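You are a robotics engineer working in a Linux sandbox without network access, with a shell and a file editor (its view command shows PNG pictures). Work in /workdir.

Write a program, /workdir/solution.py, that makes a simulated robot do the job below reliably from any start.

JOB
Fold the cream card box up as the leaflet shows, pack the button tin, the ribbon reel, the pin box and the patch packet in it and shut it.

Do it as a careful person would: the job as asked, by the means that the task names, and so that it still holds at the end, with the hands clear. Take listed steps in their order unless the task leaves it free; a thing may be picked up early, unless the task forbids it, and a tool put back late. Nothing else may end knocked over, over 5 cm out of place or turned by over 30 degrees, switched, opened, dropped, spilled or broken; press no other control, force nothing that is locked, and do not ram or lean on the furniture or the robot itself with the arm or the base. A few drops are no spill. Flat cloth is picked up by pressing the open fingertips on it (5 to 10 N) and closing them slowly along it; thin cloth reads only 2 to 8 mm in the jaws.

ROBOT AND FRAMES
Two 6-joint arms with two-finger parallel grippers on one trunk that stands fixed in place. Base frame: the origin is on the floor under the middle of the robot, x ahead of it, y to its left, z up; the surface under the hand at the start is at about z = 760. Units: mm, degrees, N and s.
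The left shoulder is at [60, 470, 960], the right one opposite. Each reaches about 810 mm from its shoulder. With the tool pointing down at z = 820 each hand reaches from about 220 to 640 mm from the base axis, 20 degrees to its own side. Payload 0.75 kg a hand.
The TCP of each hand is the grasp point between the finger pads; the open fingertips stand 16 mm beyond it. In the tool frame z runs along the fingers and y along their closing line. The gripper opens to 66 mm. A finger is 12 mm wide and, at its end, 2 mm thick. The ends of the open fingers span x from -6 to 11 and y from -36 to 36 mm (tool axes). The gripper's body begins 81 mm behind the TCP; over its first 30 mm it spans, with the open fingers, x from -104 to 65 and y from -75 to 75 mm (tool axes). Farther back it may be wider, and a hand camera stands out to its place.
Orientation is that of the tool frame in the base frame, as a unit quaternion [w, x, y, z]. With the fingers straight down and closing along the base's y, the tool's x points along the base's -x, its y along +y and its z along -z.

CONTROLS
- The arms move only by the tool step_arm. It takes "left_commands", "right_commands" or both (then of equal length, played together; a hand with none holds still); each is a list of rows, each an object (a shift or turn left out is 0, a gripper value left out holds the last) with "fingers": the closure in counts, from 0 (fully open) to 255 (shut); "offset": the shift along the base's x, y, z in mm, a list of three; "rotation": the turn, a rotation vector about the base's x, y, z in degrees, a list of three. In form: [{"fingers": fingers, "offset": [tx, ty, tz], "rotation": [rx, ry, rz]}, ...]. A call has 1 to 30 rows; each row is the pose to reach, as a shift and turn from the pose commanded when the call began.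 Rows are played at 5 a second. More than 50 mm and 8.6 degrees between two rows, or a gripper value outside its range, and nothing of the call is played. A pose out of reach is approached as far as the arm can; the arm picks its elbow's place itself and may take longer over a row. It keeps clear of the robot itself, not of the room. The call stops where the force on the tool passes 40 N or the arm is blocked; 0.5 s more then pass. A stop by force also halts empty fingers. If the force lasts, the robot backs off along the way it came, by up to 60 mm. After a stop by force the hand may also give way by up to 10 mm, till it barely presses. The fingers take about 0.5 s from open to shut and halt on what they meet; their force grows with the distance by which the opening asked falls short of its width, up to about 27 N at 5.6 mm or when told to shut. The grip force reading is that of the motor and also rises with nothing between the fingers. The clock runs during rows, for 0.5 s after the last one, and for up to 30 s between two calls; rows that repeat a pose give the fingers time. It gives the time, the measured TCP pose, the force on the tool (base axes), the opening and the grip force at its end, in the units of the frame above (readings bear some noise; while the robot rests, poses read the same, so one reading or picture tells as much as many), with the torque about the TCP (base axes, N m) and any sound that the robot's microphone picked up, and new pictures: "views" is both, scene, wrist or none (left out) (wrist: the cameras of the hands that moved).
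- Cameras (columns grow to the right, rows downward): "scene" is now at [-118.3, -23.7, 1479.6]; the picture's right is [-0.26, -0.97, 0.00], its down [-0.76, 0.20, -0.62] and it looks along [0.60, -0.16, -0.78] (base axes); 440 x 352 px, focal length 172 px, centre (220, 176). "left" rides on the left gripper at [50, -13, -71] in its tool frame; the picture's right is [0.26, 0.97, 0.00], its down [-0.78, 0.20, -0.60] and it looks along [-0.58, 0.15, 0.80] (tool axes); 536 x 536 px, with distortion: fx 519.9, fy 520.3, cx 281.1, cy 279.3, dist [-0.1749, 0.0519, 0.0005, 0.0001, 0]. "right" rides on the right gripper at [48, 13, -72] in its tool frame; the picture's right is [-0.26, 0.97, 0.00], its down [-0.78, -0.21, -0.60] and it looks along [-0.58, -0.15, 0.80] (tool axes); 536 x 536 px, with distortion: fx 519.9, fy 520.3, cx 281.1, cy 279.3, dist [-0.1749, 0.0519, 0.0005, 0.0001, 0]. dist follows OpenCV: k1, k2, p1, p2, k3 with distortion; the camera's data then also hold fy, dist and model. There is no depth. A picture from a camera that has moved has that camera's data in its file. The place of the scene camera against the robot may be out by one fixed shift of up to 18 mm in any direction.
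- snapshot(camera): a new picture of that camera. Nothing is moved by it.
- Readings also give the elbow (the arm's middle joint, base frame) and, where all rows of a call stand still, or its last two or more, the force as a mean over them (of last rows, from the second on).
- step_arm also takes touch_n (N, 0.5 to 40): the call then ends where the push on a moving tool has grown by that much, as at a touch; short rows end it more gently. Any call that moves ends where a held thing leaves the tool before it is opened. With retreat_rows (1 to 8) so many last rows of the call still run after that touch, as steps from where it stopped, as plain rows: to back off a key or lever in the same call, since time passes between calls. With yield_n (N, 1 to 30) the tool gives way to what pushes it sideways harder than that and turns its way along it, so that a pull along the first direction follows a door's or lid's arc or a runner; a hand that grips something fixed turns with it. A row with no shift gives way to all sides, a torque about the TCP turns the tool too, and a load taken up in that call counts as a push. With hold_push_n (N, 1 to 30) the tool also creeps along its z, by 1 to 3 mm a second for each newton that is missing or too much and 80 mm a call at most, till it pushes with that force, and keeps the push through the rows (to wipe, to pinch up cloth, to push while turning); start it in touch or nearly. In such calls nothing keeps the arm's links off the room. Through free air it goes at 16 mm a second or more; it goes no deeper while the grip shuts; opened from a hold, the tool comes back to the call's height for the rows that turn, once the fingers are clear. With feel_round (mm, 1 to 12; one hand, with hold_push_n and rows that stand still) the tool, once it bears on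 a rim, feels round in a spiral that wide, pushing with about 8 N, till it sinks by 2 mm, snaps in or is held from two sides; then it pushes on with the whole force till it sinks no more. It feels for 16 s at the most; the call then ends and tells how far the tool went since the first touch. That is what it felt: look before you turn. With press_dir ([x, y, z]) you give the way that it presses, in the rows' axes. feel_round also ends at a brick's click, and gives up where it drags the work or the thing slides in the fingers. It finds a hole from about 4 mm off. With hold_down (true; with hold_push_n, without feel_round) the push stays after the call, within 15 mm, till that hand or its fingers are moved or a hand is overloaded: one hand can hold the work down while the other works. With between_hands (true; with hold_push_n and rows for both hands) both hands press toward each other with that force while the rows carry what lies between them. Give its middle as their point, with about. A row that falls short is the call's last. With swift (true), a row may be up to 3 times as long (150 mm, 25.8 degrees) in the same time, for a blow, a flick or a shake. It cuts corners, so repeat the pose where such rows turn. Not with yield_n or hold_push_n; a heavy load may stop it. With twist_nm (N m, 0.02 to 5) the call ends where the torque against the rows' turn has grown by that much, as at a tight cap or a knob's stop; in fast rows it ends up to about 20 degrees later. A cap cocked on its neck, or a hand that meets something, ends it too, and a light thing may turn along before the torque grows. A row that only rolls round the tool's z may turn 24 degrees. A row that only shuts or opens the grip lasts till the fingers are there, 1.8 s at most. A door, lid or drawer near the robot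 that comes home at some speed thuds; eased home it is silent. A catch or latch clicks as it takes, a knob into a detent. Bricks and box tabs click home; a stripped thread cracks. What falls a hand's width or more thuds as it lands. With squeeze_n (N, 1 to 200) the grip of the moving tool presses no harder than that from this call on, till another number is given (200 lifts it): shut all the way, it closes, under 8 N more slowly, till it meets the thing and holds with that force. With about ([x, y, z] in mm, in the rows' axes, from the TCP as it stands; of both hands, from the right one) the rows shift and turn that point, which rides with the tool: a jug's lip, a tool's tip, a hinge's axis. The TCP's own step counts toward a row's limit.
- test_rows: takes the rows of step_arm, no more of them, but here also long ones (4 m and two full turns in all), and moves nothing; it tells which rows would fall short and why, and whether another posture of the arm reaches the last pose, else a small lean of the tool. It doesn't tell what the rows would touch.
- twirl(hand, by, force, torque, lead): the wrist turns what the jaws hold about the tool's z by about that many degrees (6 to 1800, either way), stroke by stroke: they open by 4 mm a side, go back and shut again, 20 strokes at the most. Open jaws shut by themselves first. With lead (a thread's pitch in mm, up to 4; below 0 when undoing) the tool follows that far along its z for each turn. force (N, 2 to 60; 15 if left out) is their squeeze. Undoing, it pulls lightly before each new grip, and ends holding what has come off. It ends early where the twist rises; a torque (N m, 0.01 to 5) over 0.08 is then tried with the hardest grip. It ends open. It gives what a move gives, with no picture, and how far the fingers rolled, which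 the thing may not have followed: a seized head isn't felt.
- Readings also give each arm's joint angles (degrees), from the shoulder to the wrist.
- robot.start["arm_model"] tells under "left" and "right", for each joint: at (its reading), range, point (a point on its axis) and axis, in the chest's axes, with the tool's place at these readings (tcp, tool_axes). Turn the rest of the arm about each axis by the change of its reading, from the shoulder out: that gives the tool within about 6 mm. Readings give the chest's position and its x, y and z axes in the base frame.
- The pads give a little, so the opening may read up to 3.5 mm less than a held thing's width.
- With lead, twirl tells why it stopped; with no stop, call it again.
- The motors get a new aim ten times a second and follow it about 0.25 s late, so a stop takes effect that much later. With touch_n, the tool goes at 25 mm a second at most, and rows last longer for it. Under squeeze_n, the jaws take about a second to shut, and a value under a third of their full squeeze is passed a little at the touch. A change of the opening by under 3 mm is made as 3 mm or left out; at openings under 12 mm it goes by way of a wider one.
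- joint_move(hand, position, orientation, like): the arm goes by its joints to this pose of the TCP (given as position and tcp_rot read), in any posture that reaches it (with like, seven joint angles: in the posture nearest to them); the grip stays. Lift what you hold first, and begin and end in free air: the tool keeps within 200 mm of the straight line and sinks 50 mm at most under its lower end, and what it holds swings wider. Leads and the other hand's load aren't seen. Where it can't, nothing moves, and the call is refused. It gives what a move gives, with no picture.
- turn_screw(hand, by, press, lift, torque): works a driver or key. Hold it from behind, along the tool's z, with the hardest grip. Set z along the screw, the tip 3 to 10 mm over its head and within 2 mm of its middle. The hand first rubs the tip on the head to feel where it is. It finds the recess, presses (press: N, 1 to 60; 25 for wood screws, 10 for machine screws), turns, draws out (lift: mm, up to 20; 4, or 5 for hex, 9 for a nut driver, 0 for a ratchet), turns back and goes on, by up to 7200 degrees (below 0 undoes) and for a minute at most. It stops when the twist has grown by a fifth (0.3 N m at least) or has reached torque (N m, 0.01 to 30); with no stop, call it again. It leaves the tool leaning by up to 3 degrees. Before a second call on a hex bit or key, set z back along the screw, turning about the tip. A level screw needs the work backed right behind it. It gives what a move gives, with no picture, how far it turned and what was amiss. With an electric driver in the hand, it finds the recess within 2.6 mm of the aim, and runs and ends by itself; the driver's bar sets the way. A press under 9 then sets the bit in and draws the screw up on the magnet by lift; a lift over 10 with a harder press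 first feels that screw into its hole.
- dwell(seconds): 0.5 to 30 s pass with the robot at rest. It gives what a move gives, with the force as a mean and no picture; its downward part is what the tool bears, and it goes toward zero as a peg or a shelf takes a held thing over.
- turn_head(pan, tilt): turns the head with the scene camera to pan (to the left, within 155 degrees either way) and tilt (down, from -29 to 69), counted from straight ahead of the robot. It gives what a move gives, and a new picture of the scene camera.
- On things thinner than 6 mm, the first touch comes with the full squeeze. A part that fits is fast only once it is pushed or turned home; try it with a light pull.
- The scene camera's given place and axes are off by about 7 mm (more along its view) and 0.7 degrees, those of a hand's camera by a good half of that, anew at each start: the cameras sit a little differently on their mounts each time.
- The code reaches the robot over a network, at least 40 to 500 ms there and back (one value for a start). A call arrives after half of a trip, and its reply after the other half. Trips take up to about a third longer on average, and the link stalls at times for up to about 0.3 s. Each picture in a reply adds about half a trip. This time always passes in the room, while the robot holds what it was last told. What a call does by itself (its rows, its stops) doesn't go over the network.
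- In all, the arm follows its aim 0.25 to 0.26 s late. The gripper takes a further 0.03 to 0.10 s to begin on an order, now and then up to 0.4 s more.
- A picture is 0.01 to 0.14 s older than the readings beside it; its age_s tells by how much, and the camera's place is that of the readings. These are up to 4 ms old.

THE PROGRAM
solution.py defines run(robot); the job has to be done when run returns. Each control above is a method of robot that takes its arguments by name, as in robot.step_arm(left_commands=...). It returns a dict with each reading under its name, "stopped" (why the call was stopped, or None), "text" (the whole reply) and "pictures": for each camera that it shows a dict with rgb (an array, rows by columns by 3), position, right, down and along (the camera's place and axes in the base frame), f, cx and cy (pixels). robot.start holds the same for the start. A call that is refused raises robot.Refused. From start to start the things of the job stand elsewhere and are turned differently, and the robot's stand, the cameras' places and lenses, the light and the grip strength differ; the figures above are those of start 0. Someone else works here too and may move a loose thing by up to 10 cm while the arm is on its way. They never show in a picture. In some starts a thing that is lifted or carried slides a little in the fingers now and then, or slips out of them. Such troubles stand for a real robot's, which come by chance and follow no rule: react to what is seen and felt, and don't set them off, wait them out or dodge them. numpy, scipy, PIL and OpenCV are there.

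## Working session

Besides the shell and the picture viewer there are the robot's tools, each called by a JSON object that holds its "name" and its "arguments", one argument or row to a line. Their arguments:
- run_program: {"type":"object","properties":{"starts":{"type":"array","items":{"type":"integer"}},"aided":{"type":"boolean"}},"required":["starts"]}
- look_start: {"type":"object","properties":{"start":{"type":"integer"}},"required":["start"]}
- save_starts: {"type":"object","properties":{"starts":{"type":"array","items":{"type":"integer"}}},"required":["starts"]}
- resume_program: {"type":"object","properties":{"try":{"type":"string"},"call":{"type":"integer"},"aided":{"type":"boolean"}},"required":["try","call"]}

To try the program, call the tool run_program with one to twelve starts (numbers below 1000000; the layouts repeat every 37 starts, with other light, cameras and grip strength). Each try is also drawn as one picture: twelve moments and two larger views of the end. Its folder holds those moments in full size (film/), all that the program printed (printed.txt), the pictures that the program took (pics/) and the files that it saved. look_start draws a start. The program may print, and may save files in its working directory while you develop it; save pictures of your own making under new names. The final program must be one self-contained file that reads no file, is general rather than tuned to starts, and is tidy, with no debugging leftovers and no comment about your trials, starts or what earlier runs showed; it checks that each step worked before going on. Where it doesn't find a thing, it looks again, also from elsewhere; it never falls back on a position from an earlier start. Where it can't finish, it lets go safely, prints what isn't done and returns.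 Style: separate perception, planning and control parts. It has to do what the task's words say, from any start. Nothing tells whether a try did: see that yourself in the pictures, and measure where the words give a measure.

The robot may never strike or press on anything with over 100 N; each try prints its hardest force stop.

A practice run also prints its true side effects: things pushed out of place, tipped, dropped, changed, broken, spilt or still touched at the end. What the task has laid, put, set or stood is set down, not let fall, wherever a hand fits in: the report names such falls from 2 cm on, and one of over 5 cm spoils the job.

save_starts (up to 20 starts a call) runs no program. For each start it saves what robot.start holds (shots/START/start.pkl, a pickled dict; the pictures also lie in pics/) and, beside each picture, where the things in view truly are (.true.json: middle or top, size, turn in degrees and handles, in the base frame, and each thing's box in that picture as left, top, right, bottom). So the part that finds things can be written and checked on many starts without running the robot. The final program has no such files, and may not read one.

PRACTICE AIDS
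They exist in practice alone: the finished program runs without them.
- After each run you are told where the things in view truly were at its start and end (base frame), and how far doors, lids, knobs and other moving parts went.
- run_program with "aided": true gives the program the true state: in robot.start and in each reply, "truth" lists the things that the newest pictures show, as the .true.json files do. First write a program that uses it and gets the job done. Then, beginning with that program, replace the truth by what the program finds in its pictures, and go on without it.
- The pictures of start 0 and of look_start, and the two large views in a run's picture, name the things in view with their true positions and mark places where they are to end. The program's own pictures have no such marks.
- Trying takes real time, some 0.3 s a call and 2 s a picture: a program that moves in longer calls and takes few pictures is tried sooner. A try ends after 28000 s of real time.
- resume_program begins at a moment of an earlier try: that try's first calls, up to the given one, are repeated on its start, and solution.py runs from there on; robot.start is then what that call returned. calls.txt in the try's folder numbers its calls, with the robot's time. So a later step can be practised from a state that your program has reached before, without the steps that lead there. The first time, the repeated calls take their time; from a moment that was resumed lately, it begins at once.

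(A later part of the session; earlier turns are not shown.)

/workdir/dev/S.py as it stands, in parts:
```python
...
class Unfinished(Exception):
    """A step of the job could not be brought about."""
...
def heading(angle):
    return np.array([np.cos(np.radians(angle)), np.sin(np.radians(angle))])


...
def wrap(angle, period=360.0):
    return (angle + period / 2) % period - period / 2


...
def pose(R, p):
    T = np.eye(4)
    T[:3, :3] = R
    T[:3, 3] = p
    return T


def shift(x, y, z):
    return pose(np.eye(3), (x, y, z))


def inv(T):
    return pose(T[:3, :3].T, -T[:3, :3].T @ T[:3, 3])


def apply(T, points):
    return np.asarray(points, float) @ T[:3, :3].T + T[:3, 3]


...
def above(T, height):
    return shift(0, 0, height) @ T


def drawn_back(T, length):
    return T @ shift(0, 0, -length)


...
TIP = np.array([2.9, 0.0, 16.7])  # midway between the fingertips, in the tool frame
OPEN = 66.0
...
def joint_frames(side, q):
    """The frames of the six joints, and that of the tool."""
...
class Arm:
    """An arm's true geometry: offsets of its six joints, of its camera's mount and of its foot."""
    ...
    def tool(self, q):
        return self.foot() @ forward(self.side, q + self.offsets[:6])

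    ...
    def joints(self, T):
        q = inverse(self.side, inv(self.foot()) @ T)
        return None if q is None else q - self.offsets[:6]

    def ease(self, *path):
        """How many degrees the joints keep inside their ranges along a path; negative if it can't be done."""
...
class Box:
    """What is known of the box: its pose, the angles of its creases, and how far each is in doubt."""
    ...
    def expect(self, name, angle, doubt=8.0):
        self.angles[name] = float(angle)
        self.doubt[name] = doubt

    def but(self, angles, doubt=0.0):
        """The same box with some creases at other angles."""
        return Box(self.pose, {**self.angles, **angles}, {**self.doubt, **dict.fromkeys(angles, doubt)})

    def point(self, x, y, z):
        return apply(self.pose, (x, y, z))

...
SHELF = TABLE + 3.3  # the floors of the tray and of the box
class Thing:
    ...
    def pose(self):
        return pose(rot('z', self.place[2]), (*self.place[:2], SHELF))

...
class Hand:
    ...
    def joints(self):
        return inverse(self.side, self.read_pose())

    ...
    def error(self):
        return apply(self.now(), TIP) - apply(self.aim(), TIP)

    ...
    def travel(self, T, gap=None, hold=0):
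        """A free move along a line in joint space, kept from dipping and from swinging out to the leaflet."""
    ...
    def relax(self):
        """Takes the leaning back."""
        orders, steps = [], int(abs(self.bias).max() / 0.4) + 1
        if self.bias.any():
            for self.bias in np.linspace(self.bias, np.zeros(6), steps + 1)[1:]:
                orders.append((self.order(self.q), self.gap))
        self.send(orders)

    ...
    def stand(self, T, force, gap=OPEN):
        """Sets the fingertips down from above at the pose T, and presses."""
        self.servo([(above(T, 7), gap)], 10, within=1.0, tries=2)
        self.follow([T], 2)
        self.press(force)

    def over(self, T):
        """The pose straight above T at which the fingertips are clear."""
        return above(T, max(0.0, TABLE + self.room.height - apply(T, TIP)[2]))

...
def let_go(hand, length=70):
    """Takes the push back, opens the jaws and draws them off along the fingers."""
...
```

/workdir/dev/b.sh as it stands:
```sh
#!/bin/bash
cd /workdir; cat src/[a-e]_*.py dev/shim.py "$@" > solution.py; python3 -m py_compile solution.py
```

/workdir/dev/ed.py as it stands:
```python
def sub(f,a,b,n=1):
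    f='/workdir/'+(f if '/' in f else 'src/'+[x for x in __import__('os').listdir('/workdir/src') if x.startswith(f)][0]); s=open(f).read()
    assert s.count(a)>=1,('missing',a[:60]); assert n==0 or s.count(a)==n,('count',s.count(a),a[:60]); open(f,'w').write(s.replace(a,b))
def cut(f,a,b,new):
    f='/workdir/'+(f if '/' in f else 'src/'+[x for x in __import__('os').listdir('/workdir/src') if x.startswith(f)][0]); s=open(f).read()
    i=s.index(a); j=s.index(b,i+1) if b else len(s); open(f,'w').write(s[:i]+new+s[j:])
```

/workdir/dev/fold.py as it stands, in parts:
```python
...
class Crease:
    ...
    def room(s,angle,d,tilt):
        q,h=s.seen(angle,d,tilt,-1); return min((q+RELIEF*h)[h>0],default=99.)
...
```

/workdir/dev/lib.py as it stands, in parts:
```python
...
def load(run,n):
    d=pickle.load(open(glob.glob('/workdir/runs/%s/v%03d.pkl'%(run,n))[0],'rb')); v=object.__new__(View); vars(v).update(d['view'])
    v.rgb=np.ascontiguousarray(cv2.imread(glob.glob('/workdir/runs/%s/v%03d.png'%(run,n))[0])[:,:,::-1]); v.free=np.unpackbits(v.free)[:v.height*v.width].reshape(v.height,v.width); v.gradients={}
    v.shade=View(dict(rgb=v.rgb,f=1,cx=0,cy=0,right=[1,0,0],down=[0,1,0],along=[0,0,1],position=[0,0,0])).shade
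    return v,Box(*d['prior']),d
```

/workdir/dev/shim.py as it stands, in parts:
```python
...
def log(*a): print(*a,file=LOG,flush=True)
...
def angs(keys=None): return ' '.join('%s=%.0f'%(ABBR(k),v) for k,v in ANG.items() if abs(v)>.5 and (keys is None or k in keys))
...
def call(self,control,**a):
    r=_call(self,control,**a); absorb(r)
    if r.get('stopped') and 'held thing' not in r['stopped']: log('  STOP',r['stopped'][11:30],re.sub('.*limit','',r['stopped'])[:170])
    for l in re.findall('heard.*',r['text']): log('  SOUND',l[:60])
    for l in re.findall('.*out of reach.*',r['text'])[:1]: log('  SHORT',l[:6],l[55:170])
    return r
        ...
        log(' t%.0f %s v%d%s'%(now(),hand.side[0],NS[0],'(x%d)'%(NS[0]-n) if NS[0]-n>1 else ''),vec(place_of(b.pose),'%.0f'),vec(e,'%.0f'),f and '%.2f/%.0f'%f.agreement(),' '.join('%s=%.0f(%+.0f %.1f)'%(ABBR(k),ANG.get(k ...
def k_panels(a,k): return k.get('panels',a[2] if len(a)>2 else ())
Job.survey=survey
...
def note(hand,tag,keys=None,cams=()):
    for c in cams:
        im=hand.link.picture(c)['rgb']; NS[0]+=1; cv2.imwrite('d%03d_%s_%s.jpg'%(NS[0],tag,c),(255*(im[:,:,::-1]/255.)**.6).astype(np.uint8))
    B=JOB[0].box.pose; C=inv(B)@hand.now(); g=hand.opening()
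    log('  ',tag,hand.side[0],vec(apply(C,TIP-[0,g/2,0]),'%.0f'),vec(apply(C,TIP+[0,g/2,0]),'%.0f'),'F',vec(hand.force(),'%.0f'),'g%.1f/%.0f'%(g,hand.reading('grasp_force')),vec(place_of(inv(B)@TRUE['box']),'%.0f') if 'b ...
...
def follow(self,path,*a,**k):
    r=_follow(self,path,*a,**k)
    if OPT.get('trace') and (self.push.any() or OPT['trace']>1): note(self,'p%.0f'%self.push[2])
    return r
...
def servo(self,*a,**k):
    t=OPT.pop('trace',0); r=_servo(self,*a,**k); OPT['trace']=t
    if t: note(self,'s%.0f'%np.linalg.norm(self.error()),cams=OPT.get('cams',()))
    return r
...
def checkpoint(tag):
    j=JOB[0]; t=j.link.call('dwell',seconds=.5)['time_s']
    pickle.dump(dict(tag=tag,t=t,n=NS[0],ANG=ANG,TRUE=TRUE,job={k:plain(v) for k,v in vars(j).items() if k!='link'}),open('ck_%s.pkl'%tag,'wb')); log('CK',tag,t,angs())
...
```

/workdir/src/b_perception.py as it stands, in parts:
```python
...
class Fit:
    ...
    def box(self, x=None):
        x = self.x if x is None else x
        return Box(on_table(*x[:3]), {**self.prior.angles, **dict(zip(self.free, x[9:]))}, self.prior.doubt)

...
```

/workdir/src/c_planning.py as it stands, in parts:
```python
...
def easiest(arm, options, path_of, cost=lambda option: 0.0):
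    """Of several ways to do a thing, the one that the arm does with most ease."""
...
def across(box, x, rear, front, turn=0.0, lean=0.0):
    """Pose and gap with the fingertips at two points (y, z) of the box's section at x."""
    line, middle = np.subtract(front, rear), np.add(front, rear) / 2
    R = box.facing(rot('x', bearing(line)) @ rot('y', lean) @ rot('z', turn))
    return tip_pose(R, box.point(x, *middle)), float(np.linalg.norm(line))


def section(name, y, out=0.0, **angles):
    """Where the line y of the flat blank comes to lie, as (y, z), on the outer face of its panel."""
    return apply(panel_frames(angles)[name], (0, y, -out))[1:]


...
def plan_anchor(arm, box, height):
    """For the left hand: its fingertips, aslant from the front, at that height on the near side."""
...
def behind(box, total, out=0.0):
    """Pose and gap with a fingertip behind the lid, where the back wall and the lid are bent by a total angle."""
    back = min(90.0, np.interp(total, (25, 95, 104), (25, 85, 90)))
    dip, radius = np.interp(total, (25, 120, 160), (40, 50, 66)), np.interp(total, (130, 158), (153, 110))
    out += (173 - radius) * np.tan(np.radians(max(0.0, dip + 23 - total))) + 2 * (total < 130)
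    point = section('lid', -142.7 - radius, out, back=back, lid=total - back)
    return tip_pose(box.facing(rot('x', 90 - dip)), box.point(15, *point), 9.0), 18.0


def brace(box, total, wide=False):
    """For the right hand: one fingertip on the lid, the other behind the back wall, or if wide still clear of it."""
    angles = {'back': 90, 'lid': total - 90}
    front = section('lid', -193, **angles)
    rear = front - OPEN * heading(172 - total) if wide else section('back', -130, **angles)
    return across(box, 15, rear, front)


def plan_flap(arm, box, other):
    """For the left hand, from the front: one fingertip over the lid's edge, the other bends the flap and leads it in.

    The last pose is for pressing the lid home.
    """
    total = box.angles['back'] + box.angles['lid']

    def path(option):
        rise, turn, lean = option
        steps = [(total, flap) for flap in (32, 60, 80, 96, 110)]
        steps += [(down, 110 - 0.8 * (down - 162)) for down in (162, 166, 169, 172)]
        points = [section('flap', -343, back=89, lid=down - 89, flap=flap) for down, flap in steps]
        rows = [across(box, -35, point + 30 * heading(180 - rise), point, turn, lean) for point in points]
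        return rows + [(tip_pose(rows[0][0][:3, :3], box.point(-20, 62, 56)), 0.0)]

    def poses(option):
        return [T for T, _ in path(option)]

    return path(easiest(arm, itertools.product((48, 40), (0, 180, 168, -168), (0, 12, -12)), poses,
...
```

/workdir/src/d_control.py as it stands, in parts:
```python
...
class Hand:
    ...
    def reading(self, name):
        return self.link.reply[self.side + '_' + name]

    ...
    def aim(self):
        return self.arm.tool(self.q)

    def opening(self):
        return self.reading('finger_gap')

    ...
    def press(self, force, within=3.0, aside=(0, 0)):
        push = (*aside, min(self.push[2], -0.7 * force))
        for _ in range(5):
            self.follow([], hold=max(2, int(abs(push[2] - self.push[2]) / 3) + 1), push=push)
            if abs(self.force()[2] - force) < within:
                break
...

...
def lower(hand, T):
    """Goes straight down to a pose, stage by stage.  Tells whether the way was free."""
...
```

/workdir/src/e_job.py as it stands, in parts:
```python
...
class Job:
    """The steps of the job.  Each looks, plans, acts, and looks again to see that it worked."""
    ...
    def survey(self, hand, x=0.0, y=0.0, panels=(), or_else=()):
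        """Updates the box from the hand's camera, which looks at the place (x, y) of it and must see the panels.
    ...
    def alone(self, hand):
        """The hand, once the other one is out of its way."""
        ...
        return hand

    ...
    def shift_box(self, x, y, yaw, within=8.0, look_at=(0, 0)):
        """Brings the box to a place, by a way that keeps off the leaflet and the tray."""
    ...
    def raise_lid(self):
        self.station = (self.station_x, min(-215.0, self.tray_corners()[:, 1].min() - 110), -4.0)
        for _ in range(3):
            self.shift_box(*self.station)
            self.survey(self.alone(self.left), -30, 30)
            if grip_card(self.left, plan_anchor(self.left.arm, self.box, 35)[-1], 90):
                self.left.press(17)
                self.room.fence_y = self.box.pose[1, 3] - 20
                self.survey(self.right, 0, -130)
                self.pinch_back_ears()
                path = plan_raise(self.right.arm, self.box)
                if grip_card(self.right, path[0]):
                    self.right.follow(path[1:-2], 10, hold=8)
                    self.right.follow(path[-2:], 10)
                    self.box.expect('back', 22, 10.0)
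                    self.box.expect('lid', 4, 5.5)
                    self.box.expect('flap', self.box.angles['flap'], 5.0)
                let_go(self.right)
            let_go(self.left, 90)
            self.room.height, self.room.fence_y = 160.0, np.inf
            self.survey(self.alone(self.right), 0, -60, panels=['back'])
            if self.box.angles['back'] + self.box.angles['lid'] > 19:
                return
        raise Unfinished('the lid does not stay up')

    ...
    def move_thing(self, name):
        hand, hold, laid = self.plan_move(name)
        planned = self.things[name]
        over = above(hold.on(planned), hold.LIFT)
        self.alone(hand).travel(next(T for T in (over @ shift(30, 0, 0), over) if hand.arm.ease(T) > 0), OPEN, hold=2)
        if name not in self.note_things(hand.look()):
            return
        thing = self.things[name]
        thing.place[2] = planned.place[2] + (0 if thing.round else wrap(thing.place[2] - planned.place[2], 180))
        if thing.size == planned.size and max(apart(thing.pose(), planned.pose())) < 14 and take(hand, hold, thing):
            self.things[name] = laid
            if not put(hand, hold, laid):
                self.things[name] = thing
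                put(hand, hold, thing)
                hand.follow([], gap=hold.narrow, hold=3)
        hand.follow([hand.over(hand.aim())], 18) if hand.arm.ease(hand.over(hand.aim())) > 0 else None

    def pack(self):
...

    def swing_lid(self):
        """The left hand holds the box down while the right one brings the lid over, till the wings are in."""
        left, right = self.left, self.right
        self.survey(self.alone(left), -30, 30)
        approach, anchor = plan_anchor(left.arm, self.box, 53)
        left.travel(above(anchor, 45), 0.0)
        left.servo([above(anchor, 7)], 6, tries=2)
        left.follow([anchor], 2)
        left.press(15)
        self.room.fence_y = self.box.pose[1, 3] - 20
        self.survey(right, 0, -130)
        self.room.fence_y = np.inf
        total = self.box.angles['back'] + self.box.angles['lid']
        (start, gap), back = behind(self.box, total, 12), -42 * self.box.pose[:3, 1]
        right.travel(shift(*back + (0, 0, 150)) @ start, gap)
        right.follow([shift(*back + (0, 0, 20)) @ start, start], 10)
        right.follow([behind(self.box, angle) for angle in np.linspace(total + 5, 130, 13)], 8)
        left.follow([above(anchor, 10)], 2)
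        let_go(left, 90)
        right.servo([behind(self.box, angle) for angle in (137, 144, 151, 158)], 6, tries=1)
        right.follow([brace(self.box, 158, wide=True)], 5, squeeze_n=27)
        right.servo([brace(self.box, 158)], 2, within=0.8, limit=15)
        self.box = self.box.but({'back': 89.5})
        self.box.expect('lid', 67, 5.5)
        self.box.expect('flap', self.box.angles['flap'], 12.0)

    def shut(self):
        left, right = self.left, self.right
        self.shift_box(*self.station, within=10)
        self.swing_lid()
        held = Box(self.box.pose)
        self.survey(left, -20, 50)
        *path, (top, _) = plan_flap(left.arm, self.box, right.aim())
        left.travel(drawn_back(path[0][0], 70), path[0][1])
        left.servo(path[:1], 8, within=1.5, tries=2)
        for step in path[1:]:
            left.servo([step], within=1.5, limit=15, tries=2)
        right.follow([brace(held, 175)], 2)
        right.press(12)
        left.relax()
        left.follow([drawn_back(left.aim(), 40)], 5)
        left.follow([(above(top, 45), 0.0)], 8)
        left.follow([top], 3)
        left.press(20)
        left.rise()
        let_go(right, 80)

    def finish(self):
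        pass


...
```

View /workdir/runs/083_start9/film/11_1899s.png

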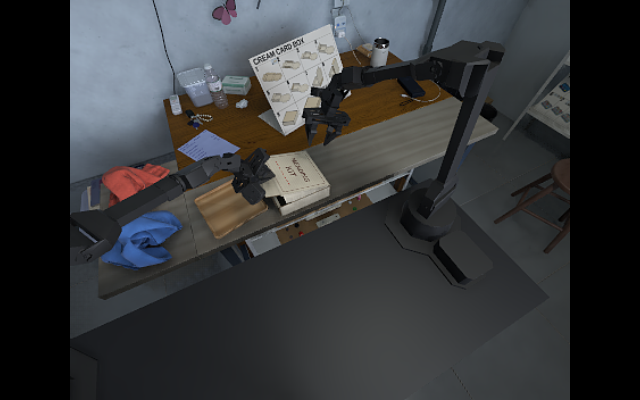

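View /workdir/runs/083_start9/d111_end_right.jpg

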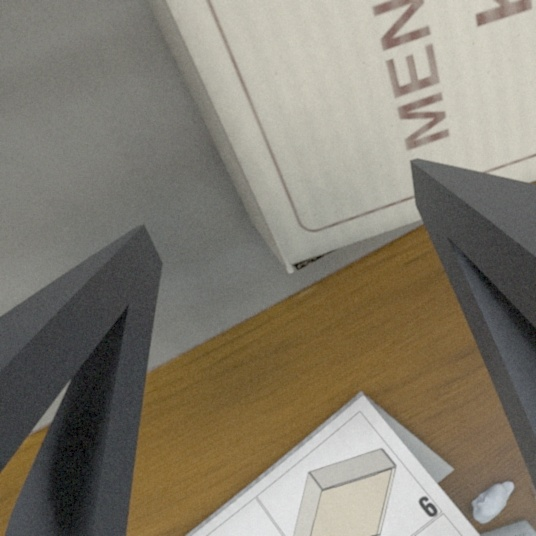

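```bash
cd /workdir && cat src/[a-e]_*.py > dev/S.py && cat > dev/t12.py <<'E'
from S import *
import pickle
np.set_printoptions(precision=1,suppress=True,linewidth=200)
d=pickle.load(open('../runs/083_start9/ck_shut.pkl','rb'))
L=d['job']['left'][1]; R=d['job']['right'][1]
arm=Arm('left'); arm.offsets=L['arm'][1]['offsets']; ar=Arm('right'); ar.offsets=R['arm'][1]['offsets']
B=d['job']['box'][1]['pose']
print(L['q'],R['q'],L['gap'])
T=arm.tool(L['q']); print(apply(inv(B)@T,TIP), (inv(B)@T)[:3,:3].round(2))
for dz in (0,-30,-65,-100): print(dz,arm.joints(above(T,dz)))
print([apply(inv(B),f[:3,3]) for f in joint_frames('left',L['q'])])
print([apply(inv(B),f[:3,3]) for f in joint_frames('right',R['q'])])
E
cd dev && python3 t12.py; tail -12 ../runs/083_start9/printed.txt | cut -c1-300
```

```text
[-56.8  50.9  47.  -24.6  41.7 141.8] [ 14.5   8.9 112.   21.4  53.1   4.6] 0.0
[-20.  62. 160.] [[ 1.  -0.   0.2]
 [ 0.1 -0.7 -0.7]
 [ 0.1  0.7 -0.7]]
0 [-56.8  50.9  47.  -24.6  41.7 141.8]
-30 [-56.8  52.5  49.7 -27.4  37.9 145.2]
-65 [-56.7  55.1  51.6 -31.   34.1 149.6]
-100 [-56.7  58.3  52.3 -35.   31.  154.2]
[array([-403. ,  653.8,  200. ]), array([-403. ,  653.8,  200. ]), array([-238.5,  439.4,  343.1]), array([-117.9,  282.2,  315.7]), array([-57.6, 203.6, 302.1]), array([-38.7, 131.3, 228.6]), array([-21.5,  65.7, 161.9])]
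[array([-332.9, -283.6,  200. ]), array([-332.9, -283.6,  200. ]), array([-233.3, -249.6,  487.2]), array([ -70.9, -194.3,  384.4]), array([  10.3, -166.6,  333. ]), array([  13.7, -133.2,  233.8]), array([  16.7, -102.9,  143.7])]
```

```bash
cd /workdir/dev && cat > p1.py <<'E'
from ed import *
sub('c',"box.point(15, *point), 9.0), 18.0","box.point(0, *point), 9.0), 18.0")
cut('c','def brace(',None,'''def brace(box, total, wide=False):
    """For the right hand: one fingertip on the lid, the other behind the back wall, or if wide still clear of it."""
    angles = {'back': 90, 'lid': total - 90}
    front = section('lid', -193, **angles)
    rear = front - OPEN * heading(172 - total) if wide else section('back', -135, -3.0, **angles)
    return across(box, 0, rear, front)


def plan_flap(arm, box):
    """For the left hand, from the front: one fingertip over the lid's edge, the other on the flap.

    Gives the poses and gaps that bend the flap, and those that lead it in behind the front wall.
    """
    total = box.angles['back'] + box.angles['lid']
    steps = [(total, flap) for flap in (32, 60, 80, 96, 108)] + [(161, 112), (166, 112), (170, 108)]
    points = [section('flap', -343, back=89.5, lid=down - 89.5, flap=flap) for down, flap in steps]

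    def path(option):
        rise, turn, lean = option
        return [across(box, 0, point + 30 * heading(180 - rise), point, turn, lean) for point in points]

    rows = path(easiest(arm, itertools.product((48, 40), (0, 180, 168, -168), (0, 12, -12)),
                        lambda option: [T for T, _ in path(option)],
                        lambda option: 0.1 * (abs(option[2]) - option[0]) + 0.2 * abs(wrap(option[1], 180))))
    return rows[:5], rows[5:]
''')
cut('e','    def shut(self):','    def finish','''    def lead_flap(self):
        """The left hand bends the flap, against the right hand's hold on the back wall, and leads it in."""
        left, right = self.left, self.right
        held = Box(self.box.pose)
        self.survey(left, -20, 50)
        bending, entering = plan_flap(left.arm, self.box)
        left.travel(drawn_back(bending[0][0], 70), bending[0][1])
        left.servo(bending[:1], 8, within=1.5, tries=2)
        for step in bending[1:]:
            left.servo([step], within=1.5, limit=15, tries=2)
        for deeper in (0, 4, 8, 12):
            path = [(shift(*-deeper * self.box.pose[:3, 1]) @ T, gap) for T, gap in entering]
            left.servo(path[:1], within=1.5, limit=18, tries=2)
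            right.servo([], limit=18, tries=2)
            left.follow(path[1:], 2, hold=1)
            if left.error()[2] < 7:  # else the flap has landed on the wall
                right.follow([brace(held, 172)], 2)
                break
        left.relax()
        let_go(left)
        right.relax()
        right.follow([brace(held, 160, wide=True)], 3)
        right.rise()

    def shut(self):
        for _ in range(3):
            self.swing_lid()
            self.lead_flap()
            ajar = self.box.but({'lid': 55, 'flap': self.box.angles['flap']}, 12.0)
            self.box = self.box.but({'flap': 90})
            self.box.expect('lid', 88, 5.5)
            self.survey(self.alone(self.right), 0, 30, or_else=[ajar])
            break
        self.right.travel(self.right.over(across(self.box, 0, (45, 55), (89, 55))[0]), 44.0)
        self.right.stand(across(self.box, 0, (45, 55), (89, 55))[0], 10, 44.0)
        self.right.rise()
        self.survey(self.right, 0, 30, or_else=[ajar])

''')
sub('e','''        left, right = self.left, self.right
        self.survey(self.alone(left), -30, 30)
        approach''','''        left, right = self.left, self.right
        self.shift_box(*self.station, within=10)
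        self.survey(self.alone(left), -30, 30)
        approach''')
E
python3 p1.py && cat > x1.py <<'E'
def setup(job):
    f=Job.lead_flap
    def sw(self): checkpoint('swing'); OPT['trace']=2; OPT['keys']=['back','lid','flap']; OPT['cams']=('scene',); f(self)
    Job.lead_flap=sw
def extra(job):
    job.link.call('dwell',seconds=10); note(job.right,'end',cams=('scene','right'))
E
./b.sh dev/x1.py
```

```text
(no output)
```

{"name": "resume_program", "arguments": {
  "try": "081_start9",
  "call": 955,
  "aided": true
}}

```text
start 9: the program ran to its end; ended at 1928 s after 86 calls; force stops 0; side effects: none; picture: runs/084_start9/film.png
truly, at the start (base frame, mm): cream card box middle [495.0, -400.0, 761.0], turned 180.0 degrees; button tin middle [394.0, -34.0, 774.0], turned 101.0 degrees; cream card box inside top [495.0, -402.0, 763.0], turned 180.0 degrees; ribbon reel middle [462.0, 67.0, 774.0], turned 101.0 degrees; pin box middle [378.0, 50.0, 773.0], turned 101.0 degrees; patch packet middle [479.0, -18.0, 774.0], turned 101.0 degrees; wooden tray middle [428.0, 16.0, 766.0], turned 101.0 degrees; cream card box right side middle [373.0, -400.0, 761.0], turned to 0.0 degrees (shut 90.0, open 0.0); cream card box inner wall middle [495.0, -226.0, 761.0], turned to 0.0 degrees (shut 90.0, open 0.0); cream card box right back ear middle [373.0, -517.0, 761.0], turned to 0.0 degrees (shut 90.0, open 0.0); cream card box right front ear middle [373.0, -283.0, 761.0], turned to -0.0 degrees (shut 90.0, open 0.0); cream card box wall top middle [495.0, -254.0, 761.0], turned to 0.0 degrees (shut 90.0, open 0.0); cream card box back wall middle [495.0, -518.0, 761.0], turned to -0.0 degrees (shut 90.0, open 0.0); blue shorts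 middle [419.0, 291.0, 791.0], its own corners (two of the hem, then the upper outer ends) [[370.0, 307.0, 761.0], [412.0, 191.0, 761.0], [453.0, 240.0, 761.0], [450.0, 285.0, 761.0]], the middle of its top edge [512.0, 321.0, 765.0], 26% lying open; cream card box front wall middle [495.0, -283.0, 761.0], turned to -0.0 degrees (shut 90.0, open 0.0); cream card box right lid wing middle [383.0, -633.0, 761.0], turned to 0.0 degrees (shut 90.0, open 0.0)
truly, at the end (base frame, mm): cream card box middle [418.0, -214.0, 761.0], turned 176.0 degrees; button tin middle [380.0, -253.0, 773.0], turned -179.0 degrees; cream card box inside top [418.0, -215.0, 763.0], turned 176.0 degrees; ribbon reel middle [447.0, -182.0, 773.0], turned 68.0 degrees; pin box middle [449.0, -254.0, 772.0], turned -94.0 degrees; patch packet middle [382.0, -184.0, 773.0], turned 176.0 degrees; cream card box wall top middle [424.0, -125.0, 813.0], turned to 87.3 degrees (shut 90.0, open 0.0); cream card box lid middle [418.0, -221.0, 812.0], turned to 92.5 degrees (shut 90.0, open 0.0); cream card box right front ear middle [357.0, -121.0, 787.0], turned to 89.6 degrees (shut 90.0, open 0.0); cream card box lid flap middle [424.0, -134.0, 791.0], turned to 87.2 degrees (shut 90.0, open 0.0); cream card box right lid wing middle [328.0, -212.0, 793.0], turned to 93.8 degrees (shut 90.0, open 0.0); cream card box inner wall middle [424.0, -129.0, 788.0], turned to 91.9 degrees (shut 90.0, open 0.0); cream card box front wall middle [424.0, -122.0, 787.0], turned to 89.4 degrees (shut 90.0, open 0.0); cream card box right side middle [322.0, -208.0, 787.0], turned to 89.8 degrees (shut 90.0, open 0.0); cream card box right back ear middle [345.0, -298.0, 787.0], turned to 89.5 degrees (shut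 90.0, open 0.0); cream card box left lid wing middle [508.0, -223.0, 793.0], turned to 94.9 degrees (shut 90.0, open 0.0)
truly, parts that move: cream card box right side turns from 90 (shut) to 0 (open) degrees: 0 at the start, 0 to 89.9 on the way, 89.8 at the end; cream card box inner wall turns from 90 (shut) to 0 (open) degrees: 0 at the start, 0 to 91.9 on the way, 91.9 at the end; cream card box right back ear turns from 90 (shut) to 0 (open) degrees: 0 at the start, 0 to 91.7 on the way, 89.5 at the end; cream card box right front ear turns from 90 (shut) to 0 (open) degrees: -0 at the start, -0 to 89.6 on the way, 89.6 at the end; cream card box wall top turns from 90 (shut) to 0 (open) degrees: 0 at the start, 0 to 87.4 on the way, 87.3 at the end; cream card box back wall turns from 90 (shut) to 0 (open) degrees: -0 at the start, -0 to 90.5 on the way, 87.5 at the end; cream card box front wall turns from 90 (shut) to 0 (open) degrees: -0 at the start, -0 to 89.5 on the way, 89.4 at the end; cream card box right lid wing turns from 90 (shut) to 0 (open) degrees: 0 at the start, 0 to 94.3 on the way, 93.8 at the end
```

```bash
cd /workdir && cat runs/084_start9/log.txt | cut -c1-170
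```

```text
RESUME /workdir/runs/081_start9/ck_pack.pkl
 t1746 l v95 [414 -218 -5] [-1 8 0] 0.69/540 flap=51(+6 0.6)
 t1767 r v96 [411 -218 -5] [-4 8 0] 0.64/366 
CK swing 1814.2 top=87 s-=90 fe-=90 inner=92 front=89 be-=92 s+=90 be+=91 back=90 w-=94 flap=51 lid=66 w+=96 fe+=90
   p0 l [-208 190 172] [-154 227 172] F [1 -4 -0] g65.8/0 [2 -3 -0] back=90 flap=51 lid=66
 t1820 l v97 [411 -211 -5] [-2 10 0] 0.64/342 
   p0 l [-15 146 162] [-14 126 184] F [-2 3 1] g29.8/0 [3 -10 -0] back=90 flap=51 lid=66
   s1 l [1 94 117] [1 74 139] F [-4 5 0] g29.8/0 [3 -10 -0] back=90 flap=51 lid=66
   s2 l [1 90 102] [1 70 124] F [2 -0 0] g29.8/0 [3 -10 -0] back=90 flap=58 lid=68
   s2 l [1 83 96] [1 63 118] F [0 3 0] g30.1/0 [3 -10 -0] back=90 flap=74 lid=69
   s2 l [2 77 94] [2 57 117] F [2 1 2] g30.1/1 [3 -11 -1] back=89 flap=87 lid=70
   s4 l [4 73 92] [4 53 114] F [3 1 2] g30.1/0 [3 -11 -1] back=86 flap=91 lid=74
   s6 l [-2 73 76] [-1 53 99] F [-1 5 0] g30.1/1 [3 -11 -0] back=86 flap=99 lid=77
   s3 r [-0 -99 43] [-1 -53 71] F [-2 -3 -3] g53.6/2 [4 -10 -0] back=86 flap=100 lid=77
   p0 l [-3 73 61] [-3 53 84] F [2 3 3] g30.4/2 [4 -11 1] back=87 flap=103 lid=82
   p0 r [8 -98 49] [8 -50 66] F [-2 -5 -1] g51.0/2 [7 -11 3] back=87 flap=103 lid=83
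   p0 l [3 79 53] [3 58 76] F [1 -0 2] g30.6/2 [10 -8 1] back=87 flap=101 lid=85
   p0 l [3 80 53] [3 59 75] F [1 1 2] g30.4/2 [10 -8 1] back=87 flap=100 lid=85
   p0 l [-10 123 118] [-10 104 141] F [3 -5 -2] g29.8/0 [9 -2 1] back=87 flap=92 lid=84
   p0 r [3 -119 59] [3 -57 73] F [-0 0 -2] g63.7/0 [9 -2 1] back=87 flap=92 lid=84
   p0 r [3 -119 59] [3 -57 73] F [-0 0 -2] g63.7/0 [9 -2 1] back=87 flap=92 lid=84
   p0 r [3 -120 66] [3 -57 79] F [0 -0 -3] g63.7/0 [9 -2 1] back=87 flap=92 lid=84
   p0 r [3 -119 154] [2 -56 167] F [0 -1 -1] g63.7/0 [9 -2 1] back=87 flap=92 lid=84
   p0 l [-132 504 264] [-104 563 265] F [3 -2 1] g65.8/0 [9 -2 1] back=87 flap=92 lid=84
   p0 r [-104 -47 170] [-140 6 170] F [2 3 0] g63.7/0 [9 -2 1] back=87 flap=92 lid=84
 t1879 r v105 [417 -206 -3] [-3 7 1] 0.72/212 flap=92(-40 0.2)
   p0 r [0 40 161] [0 84 160] F [-3 -3 -1] g43.7/0 [3 -7 -1] back=87 flap=92 lid=84
   s4 r [1 42 59] [1 86 59] F [-0 -2 2] g43.7/0 [2 -7 -1] back=87 flap=89 lid=90
   p0 r [1 44 56] [1 88 56] F [0 -0 2] g43.8/0 [3 -7 -1] back=88 flap=88 lid=92
   p-7 r [0 44 53] [0 88 53] F [0 -2 9] g43.7/0 [2 -7 -1] back=88 flap=87 lid=92
   p-7 r [0 44 53] [0 88 53] F [0 -2 9] g43.7/0 [2 -7 -1] back=88 flap=87 lid=92
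   p0 r [-2 44 61] [-2 88 61] F [0 -1 -2] g43.7/0 [1 -8 -1] back=88 flap=87 lid=92
   p0 r [3 40 160] [3 84 160] F [0 0 -2] g43.7/0 [1 -8 -1] back=88 flap=87 lid=92
   p0 r [-68 23 205] [-72 88 205] F [-0 0 -2] g65.8/0 [1 -8 -1] back=88 flap=87 lid=92
 t1904 r v107 [418 -210 -3] [0 4 1] 0.55/336 flap=87(-20 0.9)
CK shut 1917.3 top=87 s-=90 fe-=90 inner=92 front=89 be-=90 s+=90 be+=89 back=88 w-=94 flap=87 lid=92 w+=95 fe+=90
   end r [-68 27 211] [-71 93 211] F [1 1 -1] g65.8/0 [-0 -4 -1] back=88 flap=87 lid=92
END 1927.9 top=87 s-=90 fe-=90 inner=92 front=89 be-=90 s+=90 be+=89 back=88 w-=94 flap=87 lid=92 w+=95 fe+=90
```

```bash
cd /workdir/dev && cat > p1.py <<'E'
from ed import *
sub('a','''    def point(self, x, y, z):''','''    def closure(self):
        """How far the back wall and the lid are bent together; 180 when the box is shut."""
        return self.angles['back'] + self.angles['lid']

    def point(self, x, y, z):''')
sub('c',"    total = box.angles['back'] + box.angles['lid']\n    steps = [(total, flap) for","    steps = [(box.closure(), flap) for")
sub('e',"if self.box.angles['back'] + self.box.angles['lid'] > 19:","if self.box.closure() > 19:")
cut('e','    def swing_lid(self):',None,'''    def swing_lid(self):
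        """The left hand holds the box down while the right one brings the lid over, till the wings go in."""
        left, right = self.left, self.right
        self.shift_box(*self.station, within=10)
        self.survey(self.alone(left), -30, 30)
        anchor = plan_anchor(left.arm, self.box, 53)[-1]
        left.travel(above(anchor, 45), 0.0)
        left.servo([above(anchor, 7)], 6, tries=2)
        left.follow([anchor], 2)
        left.press(15)
        self.room.fence_y = self.box.pose[1, 3] - 20
        self.survey(right, 0, -130)
        self.room.fence_y = np.inf
        (start, gap), back = behind(self.box, self.box.closure(), 12), -42 * self.box.pose[:3, 1]
        right.travel(shift(*back + (0, 0, 150)) @ start, gap)
        right.follow([shift(*back + (0, 0, 20)) @ start, start], 10)
        right.follow([behind(self.box, angle) for angle in np.linspace(self.box.closure() + 5, 130, 13)], 8)
        left.follow([above(anchor, 10)], 2)
        let_go(left, 90)

    def brace_lid(self):
        """The right hand holds the lid ajar and backs the back wall."""
        right = self.right
        if self.box.closure() < 105:
            self.swing_lid()
        else:
            start, gap = behind(self.box, min(self.box.closure(), 137), 12)
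            right.travel(drawn_back(start, 60), gap)
        right.servo([behind(self.box, angle) for angle in (137, 144, 151, 158)], 6, tries=1)
        right.follow([brace(self.box, 158, wide=True)], 5, squeeze_n=27)
        right.servo([brace(self.box, 158)], 2, within=0.8, limit=15)
        self.box = self.box.but({'back': 89.5})
        self.box.expect('lid', 67, 5.5)
        self.box.expect('flap', self.box.angles['flap'], 12.0)

    def lead_flap(self, depths):
        """The left hand bends the flap and leads it in; if it lands on the front wall, again and deeper."""
        left, right, held = self.left, self.right, Box(self.box.pose)
        self.survey(left, -20, 50)
        bending, entering = plan_flap(left.arm, self.box)
        left.travel(drawn_back(bending[0][0], 70), bending[0][1])
        left.servo(bending[:1], 8, within=1.5, tries=2)
        for step in bending[1:]:
            left.servo([step], within=1.5, limit=15, tries=2)
        for depth in depths:
            path = [(shift(*-depth * self.box.pose[:3, 1]) @ T, gap) for T, gap in entering]
            left.servo(path[:1], within=1.5, limit=18, tries=2)
            right.servo([], limit=18, tries=2)
            left.follow(path[1:], 2, hold=1)
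            if left.error()[2] < 9:
                right.follow([brace(held, 172)], 2)
                break
        let_go(left)
        right.relax()
        right.follow([brace(held, 160, wide=True)], 3)
        right.rise()

    def survey_lid(self):
        """Sees whether the lid has stayed down or sprung up."""
        sprung = self.box.but({'back': 89.0, 'lid': 50.0, 'flap': 55.0}, 12.0)
        self.box = self.box.but({'back': 88.0, 'flap': 90.0})
        self.box.expect('lid', 88, 5.5)
        self.survey(self.alone(self.right), 0, 30, or_else=[sprung])

    def shut(self):
        for attempt in range(4):
            if self.box.closure() < 163:
                self.brace_lid()
                self.lead_flap(np.arange(3, 16, 4) + 2 * attempt)
                self.survey_lid()
            if self.box.closure() >= 163:
                T, gap = across(self.box, 0, (45, 55), (89, 55))
                self.right.travel(self.right.over(T), gap)
                self.right.stand(T, 10, gap)
                self.right.rise()
                self.survey_lid()
                if self.box.closure() > 175:
                    return
        raise Unfinished('the lid springs up')

    def finish(self):
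        """Lets go of whatever a hand holds or presses on, and takes both hands clear."""
        for move, hand in itertools.product((release, self.park), (self.right, self.left)):
            try:
                move(hand)
            except (Unfinished, self.link.robot.Refused) as reason:
                print('The %s hand stays where it is: %s.' % (hand.side, reason))


def run(robot):
    job = Job(robot)
    steps = job.steps()
    try:
        while steps:
            steps[0][1]()
            steps.pop(0)
    except (Unfinished, robot.Refused) as reason:
        print('Not done: %s (%s).' % ('; '.join(text for text, _ in steps), reason))
    finally:
        job.finish()
''')
sub('e',"        hand.follow([hand.over(hand.aim())], 18) if hand.arm.ease(hand.over(hand.aim())) > 0 else None\n","        if hand.arm.ease(hand.over(hand.aim())) > 0:\n            hand.follow([hand.over(hand.aim())], 18)\n")
open('/workdir/src/d_control.py','a').write('''

def release(hand):
    """Takes the push back, sets down what the jaws carry, loosens them and rises."""
    hand.follow([], hold=int(abs(hand.push).max() / 3))
    hand.relax()
    if hand.gap == 0 and hand.opening() > 15:
        lower(hand, above(hand.aim(), SHELF + 5 - apply(hand.aim(), TIP)[2]))
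    if hand.reading('grasp_force') > 3 and hand.opening() > 1:
        hand.follow([], gap=min(OPEN, hand.opening() + 12), hold=3)
    hand.rise()
''')
sub('dev/shim.py',"def k_panels","""_survey_lid=Job.survey_lid
def survey_lid(self): _survey_lid(self); log('  closure %.0f'%self.box.closure(),angs(['back','lid','flap']))
Job.survey_lid=survey_lid
def k_panels""")
E
python3 p1.py && ./b.sh
```

```text
(no output)
```

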